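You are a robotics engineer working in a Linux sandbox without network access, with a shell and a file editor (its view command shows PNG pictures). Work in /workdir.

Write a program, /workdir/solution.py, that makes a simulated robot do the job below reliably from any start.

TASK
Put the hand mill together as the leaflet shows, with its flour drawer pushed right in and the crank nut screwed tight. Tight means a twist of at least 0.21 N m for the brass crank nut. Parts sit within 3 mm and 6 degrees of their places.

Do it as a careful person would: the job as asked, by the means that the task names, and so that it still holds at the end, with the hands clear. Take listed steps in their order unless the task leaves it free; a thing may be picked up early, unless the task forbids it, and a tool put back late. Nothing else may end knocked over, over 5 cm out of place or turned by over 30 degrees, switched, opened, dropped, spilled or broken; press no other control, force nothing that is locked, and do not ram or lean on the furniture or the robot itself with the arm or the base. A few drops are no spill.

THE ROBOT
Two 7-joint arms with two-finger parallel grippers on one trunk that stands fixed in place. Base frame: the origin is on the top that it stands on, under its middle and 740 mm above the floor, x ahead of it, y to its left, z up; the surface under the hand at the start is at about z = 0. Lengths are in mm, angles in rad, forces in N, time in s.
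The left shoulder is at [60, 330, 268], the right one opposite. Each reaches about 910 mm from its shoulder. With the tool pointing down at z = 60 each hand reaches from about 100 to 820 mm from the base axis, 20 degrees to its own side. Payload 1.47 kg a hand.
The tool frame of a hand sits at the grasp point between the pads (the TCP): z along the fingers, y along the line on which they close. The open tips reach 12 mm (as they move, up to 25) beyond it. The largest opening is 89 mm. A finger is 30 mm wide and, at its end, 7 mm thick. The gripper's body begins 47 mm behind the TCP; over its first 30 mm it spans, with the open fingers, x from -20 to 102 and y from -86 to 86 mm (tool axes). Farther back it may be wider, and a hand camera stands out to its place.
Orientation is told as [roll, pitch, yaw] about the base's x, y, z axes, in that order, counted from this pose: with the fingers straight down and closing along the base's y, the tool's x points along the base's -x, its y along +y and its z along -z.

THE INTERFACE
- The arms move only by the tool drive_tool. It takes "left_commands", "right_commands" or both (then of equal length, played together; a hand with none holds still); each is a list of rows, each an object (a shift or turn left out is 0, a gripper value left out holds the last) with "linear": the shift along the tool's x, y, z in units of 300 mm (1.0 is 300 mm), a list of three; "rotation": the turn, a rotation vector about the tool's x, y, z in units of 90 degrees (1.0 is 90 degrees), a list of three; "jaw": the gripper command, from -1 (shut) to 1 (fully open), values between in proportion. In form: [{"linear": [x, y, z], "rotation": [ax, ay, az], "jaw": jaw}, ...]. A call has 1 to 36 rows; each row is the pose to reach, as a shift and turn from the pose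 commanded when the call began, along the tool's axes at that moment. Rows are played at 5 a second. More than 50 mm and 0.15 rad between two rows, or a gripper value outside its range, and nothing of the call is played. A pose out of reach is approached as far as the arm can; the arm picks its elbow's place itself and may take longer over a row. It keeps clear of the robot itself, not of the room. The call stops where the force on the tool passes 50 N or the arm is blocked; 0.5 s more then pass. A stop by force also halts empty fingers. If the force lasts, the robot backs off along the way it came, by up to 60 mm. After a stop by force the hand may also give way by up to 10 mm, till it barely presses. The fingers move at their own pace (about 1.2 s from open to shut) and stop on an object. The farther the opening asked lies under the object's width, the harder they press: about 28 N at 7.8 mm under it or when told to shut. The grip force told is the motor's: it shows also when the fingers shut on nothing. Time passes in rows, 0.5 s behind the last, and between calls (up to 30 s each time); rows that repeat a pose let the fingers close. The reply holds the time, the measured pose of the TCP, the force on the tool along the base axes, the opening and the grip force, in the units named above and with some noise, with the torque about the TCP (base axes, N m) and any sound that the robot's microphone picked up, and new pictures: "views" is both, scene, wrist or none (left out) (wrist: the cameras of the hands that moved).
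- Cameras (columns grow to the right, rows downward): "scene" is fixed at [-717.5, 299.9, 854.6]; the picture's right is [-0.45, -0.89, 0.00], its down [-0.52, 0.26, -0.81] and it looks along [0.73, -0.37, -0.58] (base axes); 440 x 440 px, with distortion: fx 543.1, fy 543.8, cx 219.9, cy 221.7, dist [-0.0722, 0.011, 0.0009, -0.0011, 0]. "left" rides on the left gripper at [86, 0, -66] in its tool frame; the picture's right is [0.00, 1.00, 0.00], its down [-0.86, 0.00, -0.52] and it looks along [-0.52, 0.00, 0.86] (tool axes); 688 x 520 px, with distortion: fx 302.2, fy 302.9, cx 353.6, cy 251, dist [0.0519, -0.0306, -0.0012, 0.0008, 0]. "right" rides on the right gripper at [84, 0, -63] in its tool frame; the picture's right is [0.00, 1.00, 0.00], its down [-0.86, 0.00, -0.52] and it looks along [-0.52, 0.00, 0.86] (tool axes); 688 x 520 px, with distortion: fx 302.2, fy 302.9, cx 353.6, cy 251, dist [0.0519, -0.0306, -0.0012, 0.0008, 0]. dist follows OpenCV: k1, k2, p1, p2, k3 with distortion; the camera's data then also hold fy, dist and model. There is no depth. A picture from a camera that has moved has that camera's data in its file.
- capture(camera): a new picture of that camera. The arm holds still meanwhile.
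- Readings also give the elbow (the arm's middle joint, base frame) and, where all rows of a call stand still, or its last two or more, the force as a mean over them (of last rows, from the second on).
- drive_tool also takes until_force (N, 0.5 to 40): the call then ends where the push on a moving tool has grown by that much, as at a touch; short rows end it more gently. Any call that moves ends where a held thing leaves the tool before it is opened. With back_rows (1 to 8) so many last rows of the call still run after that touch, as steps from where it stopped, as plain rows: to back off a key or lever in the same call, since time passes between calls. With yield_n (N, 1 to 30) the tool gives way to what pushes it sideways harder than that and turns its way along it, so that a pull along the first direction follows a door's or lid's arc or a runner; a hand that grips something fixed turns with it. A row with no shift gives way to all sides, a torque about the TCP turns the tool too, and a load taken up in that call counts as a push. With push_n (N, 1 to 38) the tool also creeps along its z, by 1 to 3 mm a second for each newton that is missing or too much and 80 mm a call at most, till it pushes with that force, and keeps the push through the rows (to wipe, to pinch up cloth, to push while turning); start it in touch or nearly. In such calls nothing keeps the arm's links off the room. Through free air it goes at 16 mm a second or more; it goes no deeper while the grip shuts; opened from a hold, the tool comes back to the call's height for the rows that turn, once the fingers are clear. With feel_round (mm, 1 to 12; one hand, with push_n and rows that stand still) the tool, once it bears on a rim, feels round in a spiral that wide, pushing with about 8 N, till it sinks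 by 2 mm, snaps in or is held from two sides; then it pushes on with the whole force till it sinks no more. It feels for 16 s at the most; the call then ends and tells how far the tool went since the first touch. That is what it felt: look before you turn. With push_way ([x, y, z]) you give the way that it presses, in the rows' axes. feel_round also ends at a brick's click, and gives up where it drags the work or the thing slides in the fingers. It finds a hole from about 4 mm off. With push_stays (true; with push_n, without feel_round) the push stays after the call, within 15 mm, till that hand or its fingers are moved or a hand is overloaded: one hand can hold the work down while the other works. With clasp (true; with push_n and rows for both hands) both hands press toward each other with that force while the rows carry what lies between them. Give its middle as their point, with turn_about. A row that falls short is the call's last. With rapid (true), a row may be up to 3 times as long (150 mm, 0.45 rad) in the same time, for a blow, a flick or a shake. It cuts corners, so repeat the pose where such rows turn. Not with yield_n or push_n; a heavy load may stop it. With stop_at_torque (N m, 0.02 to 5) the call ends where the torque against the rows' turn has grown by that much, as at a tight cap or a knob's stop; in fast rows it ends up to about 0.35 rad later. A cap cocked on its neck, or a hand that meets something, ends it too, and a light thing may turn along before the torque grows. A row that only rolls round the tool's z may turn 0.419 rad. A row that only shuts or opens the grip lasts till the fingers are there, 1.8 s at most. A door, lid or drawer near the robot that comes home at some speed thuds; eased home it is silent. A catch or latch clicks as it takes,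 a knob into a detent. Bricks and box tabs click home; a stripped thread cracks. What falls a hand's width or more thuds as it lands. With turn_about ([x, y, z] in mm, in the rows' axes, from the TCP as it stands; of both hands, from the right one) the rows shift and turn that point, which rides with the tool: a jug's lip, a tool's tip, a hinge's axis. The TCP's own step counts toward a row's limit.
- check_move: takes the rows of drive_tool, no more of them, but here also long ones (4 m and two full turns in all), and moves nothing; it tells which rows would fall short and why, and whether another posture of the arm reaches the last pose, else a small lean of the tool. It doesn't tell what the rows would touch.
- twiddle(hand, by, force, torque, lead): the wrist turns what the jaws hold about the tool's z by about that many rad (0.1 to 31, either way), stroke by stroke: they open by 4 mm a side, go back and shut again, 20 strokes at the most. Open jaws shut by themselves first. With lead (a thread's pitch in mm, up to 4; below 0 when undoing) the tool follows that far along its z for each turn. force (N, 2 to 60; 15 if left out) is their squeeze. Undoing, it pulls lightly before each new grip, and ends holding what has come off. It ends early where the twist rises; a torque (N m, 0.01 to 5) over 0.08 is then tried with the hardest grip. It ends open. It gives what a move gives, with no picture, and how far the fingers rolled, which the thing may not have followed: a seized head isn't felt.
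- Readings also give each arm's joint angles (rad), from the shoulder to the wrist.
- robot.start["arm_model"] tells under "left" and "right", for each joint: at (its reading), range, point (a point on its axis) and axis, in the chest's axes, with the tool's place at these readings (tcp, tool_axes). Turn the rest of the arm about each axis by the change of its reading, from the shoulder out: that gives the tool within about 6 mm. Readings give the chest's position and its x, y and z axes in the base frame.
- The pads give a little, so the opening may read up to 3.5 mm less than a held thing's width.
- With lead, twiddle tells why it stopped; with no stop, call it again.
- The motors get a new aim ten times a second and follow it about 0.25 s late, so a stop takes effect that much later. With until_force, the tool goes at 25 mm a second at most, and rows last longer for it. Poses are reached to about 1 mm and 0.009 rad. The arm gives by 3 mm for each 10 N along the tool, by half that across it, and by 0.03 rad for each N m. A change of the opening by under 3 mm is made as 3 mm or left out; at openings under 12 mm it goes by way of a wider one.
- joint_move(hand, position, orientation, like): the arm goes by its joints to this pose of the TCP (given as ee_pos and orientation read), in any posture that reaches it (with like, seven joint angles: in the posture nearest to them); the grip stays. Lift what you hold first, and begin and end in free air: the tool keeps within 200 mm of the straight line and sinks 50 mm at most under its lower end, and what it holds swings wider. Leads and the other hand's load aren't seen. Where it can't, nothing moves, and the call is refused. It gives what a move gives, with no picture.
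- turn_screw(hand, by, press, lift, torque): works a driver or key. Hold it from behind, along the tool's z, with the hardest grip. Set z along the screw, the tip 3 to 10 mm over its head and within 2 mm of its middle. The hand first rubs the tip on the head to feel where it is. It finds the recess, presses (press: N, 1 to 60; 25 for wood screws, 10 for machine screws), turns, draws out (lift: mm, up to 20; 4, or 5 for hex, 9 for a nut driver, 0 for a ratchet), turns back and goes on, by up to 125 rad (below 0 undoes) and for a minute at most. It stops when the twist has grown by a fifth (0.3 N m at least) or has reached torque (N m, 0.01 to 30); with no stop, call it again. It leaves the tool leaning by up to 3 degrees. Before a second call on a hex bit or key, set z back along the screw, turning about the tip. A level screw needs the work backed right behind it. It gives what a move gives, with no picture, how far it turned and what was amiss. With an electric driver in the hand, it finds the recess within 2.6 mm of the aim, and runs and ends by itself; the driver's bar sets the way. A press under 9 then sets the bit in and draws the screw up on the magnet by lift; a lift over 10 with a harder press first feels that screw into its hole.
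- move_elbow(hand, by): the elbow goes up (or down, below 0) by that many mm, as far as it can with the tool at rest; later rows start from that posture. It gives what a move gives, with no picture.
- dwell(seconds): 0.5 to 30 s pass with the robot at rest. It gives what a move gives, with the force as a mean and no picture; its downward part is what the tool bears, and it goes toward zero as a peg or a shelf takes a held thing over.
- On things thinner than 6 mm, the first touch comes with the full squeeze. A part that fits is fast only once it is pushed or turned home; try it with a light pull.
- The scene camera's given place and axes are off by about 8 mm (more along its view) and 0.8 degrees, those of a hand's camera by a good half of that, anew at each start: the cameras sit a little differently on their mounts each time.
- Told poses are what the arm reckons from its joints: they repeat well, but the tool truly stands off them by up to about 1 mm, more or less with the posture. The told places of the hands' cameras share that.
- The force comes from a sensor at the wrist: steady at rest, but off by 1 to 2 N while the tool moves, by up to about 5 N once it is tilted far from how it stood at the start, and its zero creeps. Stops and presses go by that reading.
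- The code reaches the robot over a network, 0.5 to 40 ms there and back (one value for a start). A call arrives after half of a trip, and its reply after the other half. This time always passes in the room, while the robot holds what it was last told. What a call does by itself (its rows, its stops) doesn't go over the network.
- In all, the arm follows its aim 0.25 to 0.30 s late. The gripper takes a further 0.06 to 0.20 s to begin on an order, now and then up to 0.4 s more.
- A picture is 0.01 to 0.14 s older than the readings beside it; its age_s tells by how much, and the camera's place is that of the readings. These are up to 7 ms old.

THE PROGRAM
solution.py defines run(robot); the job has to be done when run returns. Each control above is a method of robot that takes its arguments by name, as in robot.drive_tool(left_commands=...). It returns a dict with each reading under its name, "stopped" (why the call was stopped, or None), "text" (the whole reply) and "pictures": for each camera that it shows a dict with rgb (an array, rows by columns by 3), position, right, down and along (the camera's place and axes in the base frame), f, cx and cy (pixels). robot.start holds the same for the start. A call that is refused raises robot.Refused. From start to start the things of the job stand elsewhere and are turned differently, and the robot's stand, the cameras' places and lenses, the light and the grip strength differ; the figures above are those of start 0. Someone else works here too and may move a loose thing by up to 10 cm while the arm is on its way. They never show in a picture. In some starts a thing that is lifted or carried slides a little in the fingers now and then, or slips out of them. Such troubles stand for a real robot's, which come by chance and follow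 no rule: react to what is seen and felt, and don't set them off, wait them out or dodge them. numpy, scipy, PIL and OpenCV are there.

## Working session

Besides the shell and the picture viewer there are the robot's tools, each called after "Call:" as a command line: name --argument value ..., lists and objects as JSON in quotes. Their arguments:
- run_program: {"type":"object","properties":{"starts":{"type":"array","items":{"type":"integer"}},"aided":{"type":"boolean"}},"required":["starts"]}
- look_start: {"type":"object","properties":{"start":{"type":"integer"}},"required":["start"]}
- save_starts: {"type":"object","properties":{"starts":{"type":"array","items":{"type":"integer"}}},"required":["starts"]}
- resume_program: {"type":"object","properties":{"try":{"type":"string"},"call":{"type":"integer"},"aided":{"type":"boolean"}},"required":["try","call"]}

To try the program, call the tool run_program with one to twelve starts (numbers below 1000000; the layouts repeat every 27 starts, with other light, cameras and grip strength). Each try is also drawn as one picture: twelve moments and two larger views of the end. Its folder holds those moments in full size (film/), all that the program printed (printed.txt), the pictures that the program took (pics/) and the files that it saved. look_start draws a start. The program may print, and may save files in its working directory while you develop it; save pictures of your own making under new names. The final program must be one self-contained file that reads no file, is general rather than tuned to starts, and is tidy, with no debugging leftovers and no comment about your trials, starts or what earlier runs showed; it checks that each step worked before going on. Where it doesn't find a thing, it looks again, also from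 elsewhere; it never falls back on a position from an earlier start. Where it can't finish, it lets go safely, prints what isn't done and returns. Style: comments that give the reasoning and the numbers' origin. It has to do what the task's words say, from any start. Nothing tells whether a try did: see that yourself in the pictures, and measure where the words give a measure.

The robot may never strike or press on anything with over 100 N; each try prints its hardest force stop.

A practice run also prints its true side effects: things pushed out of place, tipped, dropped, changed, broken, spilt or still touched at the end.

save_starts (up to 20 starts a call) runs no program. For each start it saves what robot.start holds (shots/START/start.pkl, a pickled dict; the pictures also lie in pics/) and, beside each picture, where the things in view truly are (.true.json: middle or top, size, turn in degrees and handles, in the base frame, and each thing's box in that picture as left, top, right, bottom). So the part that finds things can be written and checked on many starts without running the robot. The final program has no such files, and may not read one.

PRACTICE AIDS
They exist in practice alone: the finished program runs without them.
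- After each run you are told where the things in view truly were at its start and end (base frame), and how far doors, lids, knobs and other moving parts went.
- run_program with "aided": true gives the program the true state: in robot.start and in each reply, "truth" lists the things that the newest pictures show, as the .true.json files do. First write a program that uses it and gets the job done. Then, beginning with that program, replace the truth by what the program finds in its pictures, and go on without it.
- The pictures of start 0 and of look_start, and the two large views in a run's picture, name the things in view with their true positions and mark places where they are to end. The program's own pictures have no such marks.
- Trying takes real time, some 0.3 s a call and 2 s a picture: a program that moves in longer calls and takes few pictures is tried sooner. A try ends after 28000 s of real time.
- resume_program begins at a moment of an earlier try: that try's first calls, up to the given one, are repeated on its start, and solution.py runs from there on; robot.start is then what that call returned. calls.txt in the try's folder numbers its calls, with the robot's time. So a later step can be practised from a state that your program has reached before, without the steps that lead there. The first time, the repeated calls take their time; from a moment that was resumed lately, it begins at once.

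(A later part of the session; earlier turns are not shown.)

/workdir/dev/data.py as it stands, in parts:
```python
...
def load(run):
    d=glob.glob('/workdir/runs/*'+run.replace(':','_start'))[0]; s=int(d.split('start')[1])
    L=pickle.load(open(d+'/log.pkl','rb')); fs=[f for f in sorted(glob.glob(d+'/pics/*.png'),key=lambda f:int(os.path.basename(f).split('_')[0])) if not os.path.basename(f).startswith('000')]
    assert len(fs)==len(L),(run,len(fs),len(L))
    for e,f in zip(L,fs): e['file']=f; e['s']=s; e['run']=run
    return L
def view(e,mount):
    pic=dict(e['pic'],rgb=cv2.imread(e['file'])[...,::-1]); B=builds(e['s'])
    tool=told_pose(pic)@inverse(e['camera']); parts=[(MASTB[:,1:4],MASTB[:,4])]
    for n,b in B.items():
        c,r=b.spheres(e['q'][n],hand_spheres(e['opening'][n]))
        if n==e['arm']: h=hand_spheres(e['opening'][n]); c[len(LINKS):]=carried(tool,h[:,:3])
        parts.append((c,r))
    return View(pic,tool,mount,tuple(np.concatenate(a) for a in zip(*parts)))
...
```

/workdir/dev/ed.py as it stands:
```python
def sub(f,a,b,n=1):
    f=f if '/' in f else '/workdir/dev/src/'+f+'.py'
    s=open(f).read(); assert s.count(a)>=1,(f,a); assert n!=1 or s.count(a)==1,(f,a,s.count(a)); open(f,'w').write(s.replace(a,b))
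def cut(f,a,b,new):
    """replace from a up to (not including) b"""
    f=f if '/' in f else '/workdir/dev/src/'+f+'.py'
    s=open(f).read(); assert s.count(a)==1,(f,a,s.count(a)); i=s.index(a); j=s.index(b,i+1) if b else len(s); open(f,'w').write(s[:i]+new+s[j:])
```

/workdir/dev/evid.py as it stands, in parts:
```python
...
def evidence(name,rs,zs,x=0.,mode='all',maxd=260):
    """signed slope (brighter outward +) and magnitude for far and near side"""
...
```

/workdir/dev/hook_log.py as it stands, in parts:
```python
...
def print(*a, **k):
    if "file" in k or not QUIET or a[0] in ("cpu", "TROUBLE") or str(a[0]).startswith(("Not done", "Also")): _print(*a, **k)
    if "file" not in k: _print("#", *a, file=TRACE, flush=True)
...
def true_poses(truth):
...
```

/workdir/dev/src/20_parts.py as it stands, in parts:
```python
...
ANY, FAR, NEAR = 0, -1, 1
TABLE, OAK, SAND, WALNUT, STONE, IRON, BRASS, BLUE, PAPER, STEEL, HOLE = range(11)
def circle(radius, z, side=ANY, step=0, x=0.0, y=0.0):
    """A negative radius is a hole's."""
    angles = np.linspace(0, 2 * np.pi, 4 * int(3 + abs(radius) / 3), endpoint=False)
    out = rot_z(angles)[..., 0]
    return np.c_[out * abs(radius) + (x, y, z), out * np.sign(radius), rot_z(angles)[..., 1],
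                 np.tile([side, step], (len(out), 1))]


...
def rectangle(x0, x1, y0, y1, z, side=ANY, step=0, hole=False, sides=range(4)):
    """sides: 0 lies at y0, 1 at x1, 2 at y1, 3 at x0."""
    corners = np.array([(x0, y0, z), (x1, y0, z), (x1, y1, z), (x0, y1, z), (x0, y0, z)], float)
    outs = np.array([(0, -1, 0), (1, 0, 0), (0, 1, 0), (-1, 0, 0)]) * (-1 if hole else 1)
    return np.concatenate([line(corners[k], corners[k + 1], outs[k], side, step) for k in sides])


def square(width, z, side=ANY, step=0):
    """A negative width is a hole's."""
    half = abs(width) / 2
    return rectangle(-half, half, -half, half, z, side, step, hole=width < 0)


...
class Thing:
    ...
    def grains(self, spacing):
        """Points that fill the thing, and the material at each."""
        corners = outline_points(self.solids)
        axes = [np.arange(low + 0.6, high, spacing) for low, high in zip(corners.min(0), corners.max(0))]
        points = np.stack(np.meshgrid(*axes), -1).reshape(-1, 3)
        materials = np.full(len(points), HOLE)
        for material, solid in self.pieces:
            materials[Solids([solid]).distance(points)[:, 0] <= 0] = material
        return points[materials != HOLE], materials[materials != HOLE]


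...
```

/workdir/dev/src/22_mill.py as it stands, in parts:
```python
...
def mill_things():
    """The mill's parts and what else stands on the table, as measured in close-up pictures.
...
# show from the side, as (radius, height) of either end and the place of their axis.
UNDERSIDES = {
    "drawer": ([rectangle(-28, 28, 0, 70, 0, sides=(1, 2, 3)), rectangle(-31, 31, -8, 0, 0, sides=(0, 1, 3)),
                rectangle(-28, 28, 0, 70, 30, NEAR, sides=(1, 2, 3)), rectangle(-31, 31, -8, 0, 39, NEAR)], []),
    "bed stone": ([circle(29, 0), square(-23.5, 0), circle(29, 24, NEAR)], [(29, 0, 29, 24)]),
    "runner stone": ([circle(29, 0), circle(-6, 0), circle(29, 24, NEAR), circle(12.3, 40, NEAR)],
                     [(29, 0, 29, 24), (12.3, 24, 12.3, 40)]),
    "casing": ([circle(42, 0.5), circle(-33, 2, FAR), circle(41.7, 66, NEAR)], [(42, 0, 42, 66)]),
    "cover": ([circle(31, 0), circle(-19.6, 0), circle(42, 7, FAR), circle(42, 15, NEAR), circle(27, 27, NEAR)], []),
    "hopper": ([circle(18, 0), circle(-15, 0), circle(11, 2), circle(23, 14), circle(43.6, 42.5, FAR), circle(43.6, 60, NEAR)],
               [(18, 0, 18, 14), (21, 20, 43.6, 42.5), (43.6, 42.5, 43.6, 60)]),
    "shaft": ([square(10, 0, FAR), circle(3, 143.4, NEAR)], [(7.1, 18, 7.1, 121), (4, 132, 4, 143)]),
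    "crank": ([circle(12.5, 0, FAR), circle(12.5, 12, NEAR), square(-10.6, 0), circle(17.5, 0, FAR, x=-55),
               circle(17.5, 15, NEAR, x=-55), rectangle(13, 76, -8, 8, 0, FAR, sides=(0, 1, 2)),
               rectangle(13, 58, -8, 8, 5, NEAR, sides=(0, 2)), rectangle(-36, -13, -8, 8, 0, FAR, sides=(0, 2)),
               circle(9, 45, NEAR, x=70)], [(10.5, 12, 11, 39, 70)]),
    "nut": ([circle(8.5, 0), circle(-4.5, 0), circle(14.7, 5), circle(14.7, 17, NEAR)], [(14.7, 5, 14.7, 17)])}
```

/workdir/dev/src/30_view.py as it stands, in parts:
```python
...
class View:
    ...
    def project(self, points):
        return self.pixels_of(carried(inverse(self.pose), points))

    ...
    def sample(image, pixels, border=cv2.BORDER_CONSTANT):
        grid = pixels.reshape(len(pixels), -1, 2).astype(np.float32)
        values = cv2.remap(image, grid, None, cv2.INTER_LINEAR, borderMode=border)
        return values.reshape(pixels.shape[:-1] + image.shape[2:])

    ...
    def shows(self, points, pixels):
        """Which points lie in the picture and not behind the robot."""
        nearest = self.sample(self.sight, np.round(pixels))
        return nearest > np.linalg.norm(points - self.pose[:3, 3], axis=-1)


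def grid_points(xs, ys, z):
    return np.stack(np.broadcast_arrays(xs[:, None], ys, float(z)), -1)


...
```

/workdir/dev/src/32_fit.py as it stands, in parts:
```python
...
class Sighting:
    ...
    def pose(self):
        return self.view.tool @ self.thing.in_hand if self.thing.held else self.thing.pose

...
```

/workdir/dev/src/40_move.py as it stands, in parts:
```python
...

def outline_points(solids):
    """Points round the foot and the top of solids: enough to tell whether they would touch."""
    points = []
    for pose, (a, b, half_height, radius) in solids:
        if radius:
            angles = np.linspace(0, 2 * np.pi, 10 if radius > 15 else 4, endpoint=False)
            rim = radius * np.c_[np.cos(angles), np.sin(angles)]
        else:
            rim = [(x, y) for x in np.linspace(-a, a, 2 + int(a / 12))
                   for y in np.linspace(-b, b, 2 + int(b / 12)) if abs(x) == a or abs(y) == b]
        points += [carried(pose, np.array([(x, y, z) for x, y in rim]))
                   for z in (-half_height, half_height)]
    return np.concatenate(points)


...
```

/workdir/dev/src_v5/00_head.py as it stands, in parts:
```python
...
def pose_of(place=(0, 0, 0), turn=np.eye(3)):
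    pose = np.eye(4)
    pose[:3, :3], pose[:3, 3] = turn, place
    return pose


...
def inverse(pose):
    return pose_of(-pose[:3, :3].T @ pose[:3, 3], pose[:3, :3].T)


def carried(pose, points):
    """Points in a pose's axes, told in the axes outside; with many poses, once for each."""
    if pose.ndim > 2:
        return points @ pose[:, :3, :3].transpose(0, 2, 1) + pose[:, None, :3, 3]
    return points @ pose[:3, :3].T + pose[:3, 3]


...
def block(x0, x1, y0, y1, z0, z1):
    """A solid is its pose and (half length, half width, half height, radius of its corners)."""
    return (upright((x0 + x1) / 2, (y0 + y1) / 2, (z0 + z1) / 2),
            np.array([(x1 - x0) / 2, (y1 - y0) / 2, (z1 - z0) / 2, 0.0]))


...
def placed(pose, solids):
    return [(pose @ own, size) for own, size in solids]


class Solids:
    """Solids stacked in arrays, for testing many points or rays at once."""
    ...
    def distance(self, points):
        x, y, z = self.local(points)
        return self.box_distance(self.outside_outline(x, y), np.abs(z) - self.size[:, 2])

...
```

Call:
run_program --starts '[25,26]' --aided false

```text
start 25: the program ran to its end; ended at 811 s after 412 calls; force stops 0; side effects: none; picture: runs/029_start25/film.png
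truly, at the start (base frame, mm): hand mill base middle [290.0, -206.0, 49.0], turned 106.0 degrees; flour drawer middle [30.0, -196.0, 20.0], turned 35.0 degrees; grey bed stone middle [315.0, -419.0, 12.0], turned -143.0 degrees; beige runner stone middle [443.0, -316.0, 20.0], turned -65.0 degrees; stone casing middle [193.0, 67.0, 33.0], turned 139.0 degrees; mill cover middle [154.0, -62.0, 14.0], turned -20.0 degrees; blue hopper middle [535.0, -513.0, 30.0], turned 179.0 degrees; drive shaft middle [649.0, -348.0, 80.0], turned -37.0 degrees; mill crank middle [111.0, 136.0, 23.0], turned 37.0 degrees; brass crank nut middle [505.0, -362.0, 9.0], turned 9.0 degrees; mill leaflet middle [573.0, -12.0, 133.0], turned -51.0 degrees; shaft holder middle [649.0, -348.0, 20.0], turned -37.0 degrees
truly, at the end (base frame, mm): hand mill base middle [290.0, -206.0, 49.0], turned 106.0 degrees; flour drawer middle [318.0, -198.0, 35.0], turned 106.0 degrees; beige runner stone middle [270.0, -211.0, 106.0], turned 20.0 degrees; stone casing middle [271.0, -211.0, 95.0], turned 131.0 degrees; mill cover middle [270.0, -211.0, 135.0], turned -7.0 degrees; blue hopper middle [270.0, -211.0, 164.0], turned -165.0 degrees; mill crank middle [268.0, -207.0, 251.0], turned 106.0 degrees
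127599e-03]
plan runner stone (np.float64(2.6), 'right', np.float64(0.0), array([ 0.01701202, -0.0908561 ,  0.02149663,  2.51723392,  0.00297403,
        0.71519614,  0.        ])) False
runner stone short 9.0 [ 0.2  0.5 -2.4]
runner stone short 0.4 [ 0.2  0.6 -1.5]
runner stone sits [-2.17459237e-01  5.57996686e-02  8.64997363e+01  1.45663458e-03
  2.21199877e-04 -1.55607537e+00]
plan casing (np.float64(1.9), 'left', np.float64(0.0), array([-1.08144564, -0.41140708, -0.01961555,  2.81320854, -0.01163603,
        0.73975439, -0.305433  ])) False
casing short 0.6 [-0.1 -0.2  0.3]
casing sits [-5.09856919e-01  5.07558727e-01  6.21685092e+01  1.75602703e-04
  7.00002769e-04 -1.96453268e+00]
plan cover (np.float64(1.5), 'left', np.float64(0.0), array([-0.7953356 , -0.03863736, -0.53639342,  2.45260429, -0.02985943,
        0.72242487, -0.916299  ])) False
cover short -0.0 [-0.2  0.7  0.7]
TROUBLE cover the left arm could not follow its way
plan hopper (np.float64(1.1), 'right', np.float64(0.0), array([-0.30728784,  0.2573352 , -0.06254213,  2.03625016,  0.0212007 ,
        0.84860003, -0.38179125])) False
TROUBLE hopper the hopper slipped out of the fingers
plan hopper (np.float64(1.1), 'right', np.float64(0.0), array([-0.38152092,  0.25712957,  0.01351041,  2.03593391, -0.00457891,
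        0.84855681,  0.41997038])) False
hopper short -0.2 [0.4 0.3 0.2]
hopper sits [-1.25820584e-01 -1.58621716e+00  1.34540978e+02 -1.27896922e-03
  3.92201536e-03 -1.56641790e+00]
plan shaft (np.float64(1.0), 'right', np.float64(0.0), array([ 0.00412568,  0.43244003, -0.04349883,  1.56809493,  0.02023134,
        1.14080662, -0.57268688])) False
shaft short 12.0 [ 0.4 -0.2 -0.5]
shaft short -0.7 [-0.1  0.1  0.5]
shaft sits [-4.01181886e-01 -2.33611157e+00  1.09992299e+02  1.86338324e-03
  5.28293706e-03 -1.55776699e+00]
plan crank (np.float64(2.0), 'right', np.float64(0.0), array([ 1.57440002,  0.1527737 , -0.11071315,  2.22294044,  0.02423206,
        0.76694622,  0.80176162])) False
crank short 0.7 [-0.3  0.2 -0.5]
TROUBLE crank the crank is not seen on its seat
plan nut (np.float64(1.4), 'right', np.float64(0.0), array([ 0.07230203,  0.09699088, -0.14529308,  2.29574961,  0.02042809,
        0.74993525,  0.305433  ])) False
nut short 6.6 [-0.1  0.3  0.2]
nut short 0.7 [0.1 0.3 0. ]
to go -0.46092287219002515
crank to turn 5.823867943568739
crank to turn 2.4905778668438785
crank to turn 0.051702753776693644
crank to turn 0.40392290217084925
crank to turn 0.025243899144534065

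start 26: the program ran to its end; ended at 883 s after 409 calls; force stops 0; side effects: none; picture: runs/029_start26/film.png
truly, at the start (base frame, mm): hand mill base middle [441.0, -127.0, 49.0], turned -36.0 degrees; flour drawer middle [192.0, -63.0, 20.0], turned 48.0 degrees; grey bed stone middle [483.0, -489.0, 12.0], turned 73.0 degrees; beige runner stone middle [427.0, -330.0, 20.0], turned 45.0 degrees; stone casing middle [333.0, 20.0, 33.0], turned -7.0 degrees; mill cover middle [116.0, 27.0, 14.0], turned -51.0 degrees; blue hopper middle [537.0, -280.0, 30.0], turned 53.0 degrees; drive shaft middle [717.0, -296.0, 80.0], turned -70.0 degrees; mill crank middle [222.0, 159.0, 23.0], turned -1.0 degrees; brass crank nut middle [517.0, -408.0, 9.0], turned -120.0 degrees; mill leaflet middle [629.0, 32.0, 133.0], turned -43.0 degrees
truly, at the end (base frame, mm): hand mill base middle [441.0, -127.0, 49.0], turned -36.0 degrees; flour drawer middle [424.0, -152.0, 35.0], turned -36.0 degrees; grey bed stone middle [453.0, -111.0, 74.0], turned 143.0 degrees; beige runner stone middle [453.0, -112.0, 106.0], turned 58.0 degrees; stone casing middle [453.0, -111.0, 95.0], turned -65.0 degrees; mill cover middle [452.0, -111.0, 135.0], turned 9.0 degrees; blue hopper middle [452.0, -112.0, 164.0], turned 27.0 degrees; drive shaft middle [453.0, -112.0, 182.0], turned 55.0 degrees; mill crank middle [456.0, -114.0, 251.0], turned -35.0 degrees; brass crank nut middle [453.0, -112.0, 248.0], turned -148.0 degrees
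.30334035, -0.02292105,
        0.74865078,  0.53450775])) False
casing short 4.7 [ 2.4 -0.3 -0.2]
casing short 3.7 [2.4 0.6 0.2]
casing short 6.5 [ 1.6  0.6 -0.2]
casing short 0.7 [ 2.5  0.4 -0.7]
casing sits [ 3.71402728e+00  4.28706399e-01  6.35685416e+01 -2.37247272e-04
 -2.51121665e-03 -3.89009509e-01]
plan cover (np.float64(1.4), 'right', np.float64(0.2), array([ 1.02115261, -0.07959833,  0.30523807,  2.47945606,  0.24105931,
        0.8732012 ,  0.7635825 ])) False
cover short 1.1 [-1.2  2.1  0.8]
cover sits [ 7.18764475e-01 -6.40123695e-02  1.21306707e+02 -4.00915298e-03
 -3.12476505e-03  1.57708412e+00]
plan hopper (np.float64(0.6), 'right', np.float64(0.0), array([ 0.21514594,  0.16310838, -0.11218831,  2.16550359,  0.02500422,
        0.81414421, -0.305433  ])) False
hopper short -0.2 [0.  0.6 0.4]
hopper sits [-2.51986611e-01 -1.08935969e+00  1.34099078e+02 -2.44417603e-03
 -1.07955973e-03  4.00340747e-01]
plan shaft (np.float64(0.9), 'right', np.float64(0.0), array([ 0.04875358,  0.6996551 ,  0.00430802,  1.14634326, -0.00288263,
        1.29559995,  0.49632862])) False
shaft short 11.3 [0.5 0.3 0.1]
shaft short 10.9 [ 0.9 -0.1  0.2]
shaft short 12.2 [ 0.4 -0.1  0.2]
shaft short 11.7 [ 1.2 -0.1  0.3]
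shaft short 12.9 [ 0.7 -0.3  0.2]
shaft short 11.7 [1.7 0.3 0.2]
shaft short 12.0 [0.8 0.2 0.2]
shaft short 11.6 [ 1.6  0.3 -0.3]
TROUBLE shaft the shaft does not go in
shaft short 12.1 [0.3 0.6 0.3]
shaft short 12.1 [0.6 0.9 0.5]
shaft short 11.6 [0.2 0.8 0.3]
shaft short 11.8 [0.6 1.3 0. ]
shaft short 11.6 [0.  1.3 0.2]
shaft short 11.6 [0.3 1.2 0.4]
shaft short 11.4 [0.4 1.3 0.2]
shaft short 11.2 [0.9 1.7 0. ]
TROUBLE shaft the shaft does not go in
shaft short 8.9 [-0.2  0.8  0.2]
shaft short -2.3 [0.1 0.9 0.3]
shaft sits [-1.00217583e+00 -1.42465014e+00  1.10002618e+02 -1.61773504e-03
  5.56537456e-03 -2.37715367e+00]
plan crank (np.float64(1.8), 'right', np.float64(0.0), array([ 1.32353989,  0.29550618, -0.06876709,  2.02406018,  0.02729956,
        0.82287073,  1.25991113])) False
crank short 0.7 [0.  1.  0.4]
TROUBLE crank the crank is not seen on its seat
plan nut (np.float64(1.3), 'right', np.float64(0.0), array([-0.06418872,  0.14064553, -0.106694  ,  2.23847367,  0.02159405,
        0.76337928,  0.99265725])) False
nut short -0.2 [-0.2  1.  -0.2]
to go 0.1578686868656689
crank to turn 5.300563206950177
crank to turn 2.0128298573293604
crank to turn 0.012470443562106137
crank to turn 3.2419193396408166
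crank to turn 0.022611734005929862
```

```bash
cd /workdir/dev; cp -r src src_v6; python3 - <<'EOF'
from data import *
for r in ('028:1','028:4','028:8','028:11','024:3','024:6'):
    L=load(r)
    for key in ('dropped','close'):
        names=list(dict.fromkeys(e[key] for e in L if key in e))
        for n in names:
            es=[e for e in L if e.get(key)==n]
            t=[t for k,t in es[-1]['all_truth'].items() if TRUE_NAMES.get(k,('',))[0]==n]
            if key=='close' or r[:3]=='024': print(r,key,n,len(es),t and {k:t[0][k] for k in('centre','yaw','tilt','foot_top_z')}, es[0]['tool'][:3,3].round())
print(t); print(np.__version__, cv2.__version__)
EOF
python3 t_und.py casing,crank,drawer,shaft
```

```text
028:1 close nut 4 {'centre': [-972.0, -133.0, -725.0], 'yaw': -130.0, 'tilt': 90, 'foot_top_z': [-740.0, -711.0]} [220. -39. 335.]
028:1 close cover 4 {'centre': [337.0, 412.0, 14.0], 'yaw': -149.0, 'tilt': 0, 'foot_top_z': [0.0, 27.0]} [340. 400. 154.]
028:1 close casing 4 {'centre': [579.0, 358.0, 33.0], 'yaw': -161.0, 'tilt': 0, 'foot_top_z': [0.0, 66.0]} [581. 360. 173.]
028:1 close bed stone 4 {'centre': [303.0, 78.0, 12.0], 'yaw': -38.0, 'tilt': 0, 'foot_top_z': [0.0, 24.0]} [300.  80. 151.]
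028:1 close drawer 4 {'centre': [412.0, 333.0, 20.0], 'yaw': -110.0, 'tilt': 0, 'foot_top_z': [0.0, 40.0]} [380. 280. 160.]
028:1 close runner stone 4 {'centre': [352.0, 212.0, 23.0], 'yaw': -177.0, 'tilt': 134, 'foot_top_z': [-14.0, 60.0]} [340. 200. 164.]
028:4 close bed stone 4 {'centre': [483.0, -280.0, 12.0], 'yaw': -93.0, 'tilt': 180, 'foot_top_z': [0.0, 24.0]} [ 500. -280.  152.]
028:4 close casing 4 {'centre': [325.0, 193.0, 36.0], 'yaw': 108.0, 'tilt': 5, 'foot_top_z': [-1.0, 73.0]} [340. 200. 176.]
028:4 close runner stone 4 {'centre': [979.0, -643.0, -711.0], 'yaw': -96.0, 'tilt': 90, 'foot_top_z': [-751.0, -670.0]} [ 420. -360.  334.]
028:4 close crank 4 {'centre': [220.0, -8.0, 9.0], 'yaw': -112.0, 'tilt': 167, 'foot_top_z': [-31.0, 50.0]} [220.   0. 148.]
028:4 close drawer 4 {'centre': [305.0, -463.0, 20.0], 'yaw': 42.0, 'tilt': 0, 'foot_top_z': [0.0, 40.0]} [ 340. -280.  160.]
028:4 close shaft 4 {'centre': [561.0, -53.0, 7.0], 'yaw': -136.0, 'tilt': 90, 'foot_top_z': [-2.0, 17.0]} [540. -40. 148.]
028:8 close shaft 4 {'centre': [455.0, -281.0, 7.0], 'yaw': 112.0, 'tilt': 90, 'foot_top_z': [-3.0, 17.0]} [ 460. -280.  147.]
028:8 close nut 4 {'centre': [559.0, -361.0, 9.0], 'yaw': -142.0, 'tilt': 180, 'foot_top_z': [0.0, 17.0]} [ 540. -361.  149.]
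028:8 close drawer 4 {'centre': [136.0, -95.0, 30.0], 'yaw': 43.0, 'tilt': 90, 'foot_top_z': [-3.0, 63.0]} [140. -80. 170.]
028:8 close runner stone 4 {'centre': [635.0, -1304.0, -717.0], 'yaw': 60.0, 'tilt': 134, 'foot_top_z': [-754.0, -680.0]} [ 461. -320.  337.]
028:8 close hopper 4 {'centre': [281.0, -308.0, 30.0], 'yaw': 127.0, 'tilt': 0, 'foot_top_z': [0.0, 60.0]} [ 300. -280.  169.]
028:8 close bed stone 4 {'centre': [-3189.0, -698.0, -728.0], 'yaw': 52.0, 'tilt': 0, 'foot_top_z': [-740.0, -716.0]} [  60. -601.   72.]
028:8 close casing 4 {'centre': [466.0, 5.0, 42.0], 'yaw': -34.0, 'tilt': 90, 'foot_top_z': [-16.0, 99.0]} [460.   0. 182.]
028:8 close cover 4 {'centre': [164.0, -10.0, 14.0], 'yaw': 116.0, 'tilt': 0, 'foot_top_z': [0.0, 27.0]} [180.   0. 153.]
028:8 close crank 4 {'centre': [118.0, 119.0, 23.0], 'yaw': 29.0, 'tilt': 0, 'foot_top_z': [0.0, 46.0]} [180.  80. 163.]
028:11 close casing 4 {'centre': [410.0, -142.0, 42.0], 'yaw': -135.0, 'tilt': 90, 'foot_top_z': [-12.0, 96.0]} [ 420. -159.  182.]
028:11 close shaft 4 {'centre': [525.0, -286.0, 7.0], 'yaw': 174.0, 'tilt': 90, 'foot_top_z': [-3.0, 17.0]} [ 540. -280.  146.]
028:11 close hopper 4 {'centre': [302.0, -357.0, 31.0], 'yaw': 97.0, 'tilt': 59, 'foot_top_z': [-21.0, 84.0]} [ 300. -319.  170.]
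028:11 close runner stone 4 {'centre': [172.0, -262.0, 29.0], 'yaw': 28.0, 'tilt': 90, 'foot_top_z': [-10.0, 68.0]} [ 260. -160.  169.]
028:11 close nut 4 {'centre': [361.0, -344.0, 9.0], 'yaw': -153.0, 'tilt': 0, 'foot_top_z': [0.0, 17.0]} [ 380. -360.  149.]
028:11 close bed stone 4 {'centre': [566.0, -170.0, 12.0], 'yaw': 1.0, 'tilt': 0, 'foot_top_z': [0.0, 24.0]} [ 539. -160.  152.]
024:3 dropped hopper 4 {'centre': [403.0, -248.0, 30.0], 'yaw': -124.0, 'tilt': 0, 'foot_top_z': [0.0, 60.0]} [ 380. -201.  336.]
024:3 dropped nut 4 {'centre': [552.0, -374.0, 9.0], 'yaw': -48.0, 'tilt': 180, 'foot_top_z': [0.0, 17.0]} [ 580. -400.  336.]
024:3 dropped shaft 4 {'centre': [640.0, -170.0, 7.0], 'yaw': 23.0, 'tilt': 90, 'foot_top_z': [-2.0, 16.0]} [ 580. -240.  335.]
024:3 dropped casing 4 {'centre': [438.0, -8.0, 42.0], 'yaw': 151.0, 'tilt': 14, 'foot_top_z': [-3.0, 87.0]} [460.   0. 335.]
024:3 dropped bed stone 4 {'centre': [463.0, -304.0, 12.0], 'yaw': 82.0, 'tilt': 0, 'foot_top_z': [0.0, 24.0]} [ 460. -280.  336.]
024:3 dropped crank 4 {'centre': [319.0, -88.0, 33.0], 'yaw': -169.0, 'tilt': 45, 'foot_top_z': [-7.0, 73.0]} [420. -40. 336.]
024:3 dropped runner stone 4 {'centre': [317.0, -337.0, 20.0], 'yaw': 70.0, 'tilt': 0, 'foot_top_z': [0.0, 40.0]} [ 380. -360.  335.]
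024:6 dropped hopper 4 {'centre': [506.0, -172.0, 30.0], 'yaw': -36.0, 'tilt': 0, 'foot_top_z': [0.0, 60.0]} [ 500. -160.  334.]
024:6 dropped shaft 4 {'centre': [498.0, -455.0, 7.0], 'yaw': 15.0, 'tilt': 90, 'foot_top_z': [-1.0, 16.0]} [ 460. -360.  336.]
024:6 dropped bed stone 4 {'centre': [773.0, -369.0, 12.0], 'yaw': 170.0, 'tilt': 0, 'foot_top_z': [0.0, 24.0]} [ 660. -360.  335.]
024:6 dropped nut 4 {'centre': [436.0, -342.0, 9.0], 'yaw': 67.0, 'tilt': 0, 'foot_top_z': [0.0, 17.0]} [ 460. -319.  335.]
024:6 dropped runner stone 4 {'centre': [388.0, -465.0, 20.0], 'yaw': -85.0, 'tilt': 0, 'foot_top_z': [0.0, 40.0]} [ 380. -480.  335.]
024:6 dropped crank 4 {'centre': [394.0, -235.0, 15.0], 'yaw': 146.0, 'tilt': 90, 'foot_top_z': [-8.0, 37.0]} [ 380. -240.  335.]
024:6 dropped casing 4 {'centre': [415.0, 1.0, 33.0], 'yaw': -42.0, 'tilt': 0, 'foot_top_z': [0.0, 66.0]} [381.  -0. 335.]
024:6 dropped drawer 4 {'centre': [294.0, -170.0, 20.0], 'yaw': 139.0, 'tilt': 0, 'foot_top_z': [0.0, 40.0]} [ 300. -120.  335.]
[{'name': 'flour drawer', 'centre': [294.0, -170.0, 20.0], 'size': [62.0, 100.0, 40.0], 'yaw': 139.0, 'tilt': 0, 'foot_top_z': [0.0, 40.0]}]
2.3.5 4.12.0
casing 0.77 [ 0.   -0.    0.27 -0.   -0.    0.  ]
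casing 0.77 [ 0.54  0.44  0.61 -0.01  0.01 -0.  ]
   g100 n=465 out -0.3 dz -0.2 ok 0.76;   g101 n=98 out -0.0 dz -0.2 ok 0.87;   g102 n=102 out -0.5 dz +0.7 ok 0.94;
crank 0.7 [-0.24 -0.03  0.96  0.01  0.   -0.  ]
crank 0.35 [ 0.28  0.22  1.14 -0.02 -0.    0.  ]
   g100 n=87 out +0.1 dz -0.1 ok 0.33;   g101 n=19 out +0.5 dz -0.7 ok 0.68;   g102 n=160 out +0.2 dz +0.1 ok 0.52;   g103 n=135 out -0.3 dz +0.1 ok 0.47;   g104 n=69 out -0.5 dz -0.2 ok 0.33;   g105 n=172 out -0.1 dz +0.1 ok 0.70;   g106 n=44 out -0.5 dz +0.2 ok 0.39;   g107 n=67 out -0.1 dz -0.5 ok 0.61;   g108 n=24 out -0.1 dz -0.0 ok 0.58;
drawer 0.8 [-0.44 -1.4   0.7  -0.01  0.02 -0.  ]
   g1 n=28 out -0.0 dz -0.2 ok 0.89;   g100 n=129 out -0.1 dz +0.1 ok 0.91;   g101 n=72 out -0.5 dz -0.1 ok 0.93;   g102 n=50 out -0.5 dz +0.9 ok 0.90;   g103 n=7 out -0.4 dz -0.2 ok 1.00;
shaft 0.61 [ 1.57  0.13  0.75 -0.01 -0.04 -0.  ]
shaft 0.68 [-0.53 -0.67  2.95 -0.    0.   -0.  ]
   g100 n=70 out +0.0 dz +0.3 ok 0.51;   g101 n=16 out +0.1 dz +0.3 ok 0.69;   g207 n=72 out +0.1 dz +0.0 ok 0.72;   g208 n=7 out -0.2 dz -0.0 ok 0.71;
```

```bash
cd /workdir/dev; cat > /tmp/e.py <<'EOF'
from ed import *
cut('22_mill','UNDERSIDES = {',None,'''UNDERSIDES = {
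    "drawer": ([rectangle(-28, 28, 0, 70, 0, sides=(1, 2, 3)), rectangle(-30.6, 30.6, -7.6, 0, 0, sides=(0, 1, 3)),
                rectangle(-27.7, 27.7, 0, 69.7, 30.5, NEAR, sides=(1, 2, 3)), rectangle(-30.7, 30.7, -7.8, 0, 39, NEAR)], []),
    "bed stone": ([circle(29, 0), square(-23.5, 0), circle(29, 24, NEAR)], [(29, 0, 29, 24)]),
    "runner stone": ([circle(29, 0), circle(-5.4, 0.9), circle(29, 24, NEAR), circle(12.3, 40, NEAR)],
                     [(29, 0, 29, 24), (12.3, 24, 12.3, 40)]),
    "casing": ([circle(41.8, 0.4), circle(-33, 2, FAR), circle(41.5, 66, NEAR)], [(42, 0, 42, 66)]),
    "cover": ([circle(31.3, 0), circle(-19.6, 0), circle(41.7, 7, FAR), circle(41.7, 15, NEAR), circle(27, 27, NEAR)], []),
    "hopper": ([circle(18, 0), circle(-15.5, 0), circle(24.6, 14), circle(43.6, 42.5, FAR), circle(43.6, 60, NEAR)],
               [(18, 0, 18, 14), (22.3, 20, 43.6, 41.5), (43.6, 42.5, 43.6, 60)]),
    "shaft": ([square(10, 0.3, FAR), circle(3, 143.6, NEAR)], [(7.15, 18, 7.15, 121), (3.9, 132, 3.9, 143)]),
    "crank": ([circle(12.5, 0, FAR), circle(12.8, 11.5, NEAR), square(-10.4, 0), circle(17.2, 0, FAR, x=-55),
               circle(17.2, 15, NEAR, x=-55), rectangle(13, 76, -8, 8, 0, FAR, sides=(0, 1, 2)),
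               rectangle(13, 58, -8, 8, 5, NEAR, sides=(0, 2)), rectangle(-36, -13, -8, 8, 0, FAR, sides=(0, 2)),
               circle(9, 45, NEAR, x=70)], [(10.5, 12, 11, 39, 70)]),
    "nut": ([circle(8.8, 0), circle(-4.5, 0.5), circle(14.7, 5), circle(14.7, 17, NEAR)], [(14.7, 5, 14.7, 17)])}
''')
EOF
PYTHONPATH=. python3 /tmp/e.py
cat > src/36_hunt.py <<'EOF'


# ---------------------------------------------------------------------------------------------
# Finding a part that has fallen, and may lie any way up
# ---------------------------------------------------------------------------------------------

def evidence_of(thing, view, known):
    """For each pixel, the logarithm of the odds that it shows the thing rather than the table or
    one of the known things."""
    def likeness(materials):
        return np.max([view.likeness(each) for each in materials if each != HOLE], axis=0) / np.float32(255)

    own = 0.1 + likeness({material for material, _ in thing.pieces})
    background = 0.03 + likeness([TABLE])
    for other in known:
        covered = np.zeros(own.shape, np.uint8)
        for solid in placed(other.pose, other.solids):
            pixels = view.project(outline_points([solid], 24))
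            pixels = np.int32(pixels[pixels[:, 0] > -1000].round())
            if len(pixels):
                cv2.fillConvexPoly(covered, cv2.convexHull(pixels), 1)
        if covered.any():
            covered = cv2.dilate(covered, np.ones((5, 5), np.uint8))
            background = np.maximum(background, covered * (0.15 + likeness({material for material, _ in other.pieces})))
    return np.log(own / background)


class Cutout:
    """The evidence round a place, as a camera that looks straight at the place would see it."""

    def __init__(self, view, evidence, centre, reach, cell):
        eye = view.pose[:3, 3]
        camera = pose_of(eye, Rotation.align_vectors([centre - eye], [[0, 0, 1]])[0].as_matrix())
        distance, self.half = np.linalg.norm(centre - eye), int(reach / cell)
        self.to_camera, self.focal = inverse(camera), distance / cell
        offsets = cell * np.arange(-self.half, self.half + 1)
        plane = carried(camera, grid_points(offsets, offsets, distance))
        pixels = view.project(plane)
        self.evidence = view.sample(evidence, pixels) * view.shows(plane, pixels)

    def covered(self, poses, points):
        """For each pose, the sum of the evidence in the cells that the points cover."""
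        x, y, z = np.moveaxis(np.float32(self.to_camera @ poses)[:, :3] @ points, 1, 0)
        rows, columns = (np.int32(each * (np.float32(self.focal) / z) + (self.half + 0.5)).clip(0, 2 * self.half) for each in (x, y))
        cells = np.zeros((len(poses), self.evidence.size), np.float32)
        np.put_along_axis(cells, rows * len(self.evidence) + columns, 1, axis=1)
        return cells @ self.evidence.ravel()


class Outlines:
    """Finds the poses in which a thing's outlines cover most of the evidence for it."""

    def __init__(self, thing, views, known, centre):
        self.thing, self.centre, self.random = thing, centre, np.random.default_rng(0)
        spacing = 2 * (len(thing.grains(2)[0]) / 1500) ** (1 / 3)
        points = thing.grains(spacing)[0]
        self.points = np.float32(np.c_[points, np.ones(len(points))].T)
        self.cutouts = [Cutout(view, evidence_of(thing, view, known), centre, 1.5 * thing.radius + 15, 1.25 * spacing) for view in views]
        self.whole = sum(cutout.evidence.clip(0).sum() for cutout in self.cutouts) + 1
        self.corners = outline_points(thing.solids)
        solids = [block(-2000, 2000, -2000, 2000, -200, 0)] + [each for other in known for each in placed(other.pose, other.solids)]
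        near = Solids(solids).distance(centre[None])[0] < 1.5 * thing.radius + 15
        self.supports = Solids([each for k, each in enumerate(solids) if near[k] or not k])

    def scores(self, poses):
        """A part neither floats nor reaches into anything; 10 mm of either cost a tenth."""
        batches = np.array_split(poses, 1 + len(poses) // 200)
        covered = np.concatenate([sum(cutout.covered(batch, self.points) for cutout in self.cutouts) for batch in batches])
        gap = self.supports.distance(carried(poses, self.corners)).min((1, 2))
        return covered / self.whole - 0.01 * np.abs(gap)

    def shaken(self, poses, by):
        """Moved at random, by some mm for the thing's farthest parts."""
        moves = self.random.normal(0, by, (2, len(poses), 3)) * (self.random.random((2, len(poses), 1)) < 0.7)
        moved = poses.copy()
        moved[:, :3, :3] = Rotation.from_rotvec(moves[1] * 1.5 / self.thing.radius).as_matrix() @ poses[:, :3, :3]
        moved[:, :3, 3] += moves[0] + (poses - moved)[:, :3, :3] @ self.thing.middle
        return moved

    def best(self):
        """Many poses are tried at random; ever fewer of them, turned different ways, are improved."""
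        poses = np.array([pose_of(self.centre - turn @ self.thing.middle, turn)
                          for turn in Rotation.random(1500 if self.thing.symmetry == 1 else 300, self.random).as_matrix()])
        scores = self.scores(poses)
        for count, tries, steps in ((100, 8, (0.2, 0.2, 0.15, 0.1)), (20, 12, (0.15, 0.1, 0.1, 0.06, 0.06, 0.04)), (6, 20, (0.05, 0.04, 0.03, 0.02, 0.02, 0.01))):
            order = np.argsort(-scores)
            axes = poses[order, :3, (0 if self.thing.symmetry == 1 else 2):3].reshape(len(order), -1)
            kept = order[~np.tril(cdist(axes, axes) < 1.2 / count ** 0.5, -1).any(1)][:count]
            poses, scores = poses[kept], scores[kept]
            for step in steps:
                tried = self.shaken(np.repeat(poses, tries, 0), step * self.thing.radius)
                results = self.scores(tried).reshape(-1, tries)
                better = results.max(1) > scores
                poses[better] = tried.reshape(-1, tries, 4, 4)[better, results[better].argmax(1)]
                scores = np.maximum(scores, results.max(1))
        return sorted(zip(scores, poses), key=first, reverse=True)
EOF
cat > /tmp/e.py <<'EOF'
from ed import *
sub('40_move','def outline_points(solids):','def outline_points(solids, corners=None):')
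sub('40_move','10 if radius > 15 else 4','corners or (10 if radius > 15 else 4)')
sub('20_parts','''        axes = [np.arange(low + 0.6, high, spacing) for low, high in zip(corners.min(0), corners.max(0))]
''','''        axes = [np.linspace(low + 0.6, high - 0.6, 2 + int((high - low - 1.2) / spacing))
                for low, high in zip(corners.min(0), corners.max(0))]
''')
EOF
PYTHONPATH=. python3 /tmp/e.py
cat > t_hunt.py <<'EOF'
from t_und import *
def cases(runs,key):
    for r in runs:
        L=load(r)
        for n in dict.fromkeys(e[key] for e in L if key in e):
            es=[e for e in L if e.get(key)==n]
            t=[t for k,t in es[-1]['all_truth'].items() if TRUE_NAMES.get(k,('',))[0]==n]
            if not t or t[0]['centre'][2]<0: continue
            T=mill_things(); TP=true_poses([x for x in es[-1]['all_truth'].values() if x['tilt']<3 and x['centre'][2]>0])
            for k,p in TP.items():
                if k!=n: T[k].pose=p
            yield r,n,es,t[0],T
def tilt_deg(p): return round(np.degrees(np.arccos(np.clip(p[2,2],-1,1))))
def centre_of(th,pose): return carried(pose,-np.array([v[1] for v in TRUE_NAMES.values() if v[0]==th.name][0],float))
RUNS=['028:1','028:4','028:8','028:11']
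if __name__=='__main__':
    ims=[]; rng=np.random.default_rng(0)
    for r,n,es,t,T in cases(RUNS,'close'):
        th=T[n]; vs=[view(e,e['mount']) for e in es]; known=[x for x in T.values() if x.pose is not None]
        t0=time.time(); O=Outlines(th,vs,known,np.array(t['centre'])+rng.normal(0,4,3)); B=O.best()
        print(r,n,t['tilt'],round(time.time()-t0,1),'s',[(round(float(s),2),tilt_deg(p)) for s,p in B],(centre_of(th,B[0][1])-t['centre']).round(1))
        ims.append(np.hstack([cv2.resize(np.clip(128+c.evidence*36,0,255).astype(np.uint8),(90,90)) for c in O.cutouts]))
    ims+=[ims[0]*0]*(-len(ims)%3)
    cv2.imwrite('v.png',np.vstack([np.hstack(ims[i:i+3]) for i in range(0,len(ims),3)]))
EOF
python3 t_hunt.py
```

```text
028:1 cover 0 1.1 s [(0.93, 6), (0.91, 180)] [ 0.5 -0.5  2.6]
028:1 casing 0 1.1 s [(0.89, 1), (0.88, 177), (0.86, 90), (0.86, 87), (0.85, 103), (0.85, 74)] [-0.1 -0.1  0.8]
028:1 bed stone 0 1.3 s [(0.96, 2), (0.96, 176), (0.89, 30)] [1.7 0.1 1.1]
028:1 drawer 0 1.4 s [(0.95, 4), (0.89, 169), (0.8, 8), (0.8, 145)] [-1.9 -0.3  1.9]
028:1 runner stone 134 1.3 s [(0.94, 138), (0.91, 34), (0.9, 16), (0.9, 34), (0.9, 23), (0.9, 144)] [-0.1  1.4 -0.7]
028:4 bed stone 180 1.4 s [(0.96, 178), (0.96, 5), (0.89, 24), (0.88, 156)] [-0.3 -0.1  1.1]
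028:4 casing 5 1.0 s [(0.92, 175), (0.88, 10), (0.79, 86), (0.78, 91), (0.78, 91), (0.78, 88)] [1.7 1.  0.9]
028:4 crank 167 1.3 s [(0.4, 163), (0.37, 143), (0.37, 146), (0.34, 11), (0.29, 15), (0.28, 161)] [-1.9 -0.4  0. ]
028:4 drawer 0 1.2 s [(0.67, 5), (0.65, 176), (0.6, 2), (0.59, 174), (0.58, 160)] [2.  1.5 2.6]
028:4 shaft 90 1.4 s [(0.5, 90), (0.49, 94), (0.21, 125), (0.14, 126), (0.13, 54), (0.1, 88)] [ 2.8 -1.1  0.7]
028:8 shaft 90 1.4 s [(0.87, 87), (0.87, 92), (-0.3, 24), (-0.49, 92), (-0.63, 92)] [1.5 2.  2.6]
028:8 nut 180 1.3 s [(0.97, 173), (0.95, 1), (0.79, 77)] [-0.8  0.2  1.1]
028:8 drawer 90 1.0 s [(0.92, 88), (0.86, 90), (0.78, 88), (0.78, 93), (0.77, 95), (0.74, 86)] [-1.   1.8  0.9]
028:8 hopper 0 1.1 s [(0.96, 6), (0.88, 132), (0.87, 132), (0.87, 134), (0.85, 133), (0.83, 142)] [-2.9 -0.5  1.7]
028:8 casing 90 1.1 s [(0.95, 90), (0.95, 91), (0.84, 101), (0.84, 114), (0.83, 73), (0.82, 76)] [-0.7 -0.7 -0.4]
028:8 cover 0 0.8 s [(0.77, 3), (0.73, 179), (0.69, 15), (0.63, 156)] [-0.8 -0.2  1.2]
028:8 crank 0 1.0 s [(0.46, 5), (0.39, 31), (0.37, 28), (0.33, 7), (0.3, 106), (0.3, 126)] [-1.8  0.3  2. ]
028:11 casing 90 1.3 s [(0.93, 90), (0.93, 89), (0.86, 59), (0.86, 112), (0.84, 88)] [ 0.3  0.5 -0.7]
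028:11 shaft 90 1.3 s [(0.79, 92), (0.78, 91), (-0.44, 91), (-0.48, 89), (-0.51, 96)] [ 0.7 -2.9  1.4]
028:11 hopper 59 1.3 s [(0.96, 60), (0.83, 159), (0.83, 154), (0.78, 47), (0.77, 48), (0.76, 43)] [-0.   0.5  1.4]
028:11 runner stone 90 1.2 s [(0.4, 93), (0.37, 102), (0.36, 43), (0.35, 51), (0.35, 40), (0.35, 61)] [-0.3 -0.3 -0.9]
028:11 nut 0 1.0 s [(0.51, 9), (0.49, 147), (0.49, 151), (0.49, 144)] [-0.7 -0.   0.7]
028:11 bed stone 0 1.0 s [(0.93, 177), (0.93, 2)] [ 0.1 -0.4  1.4]
```

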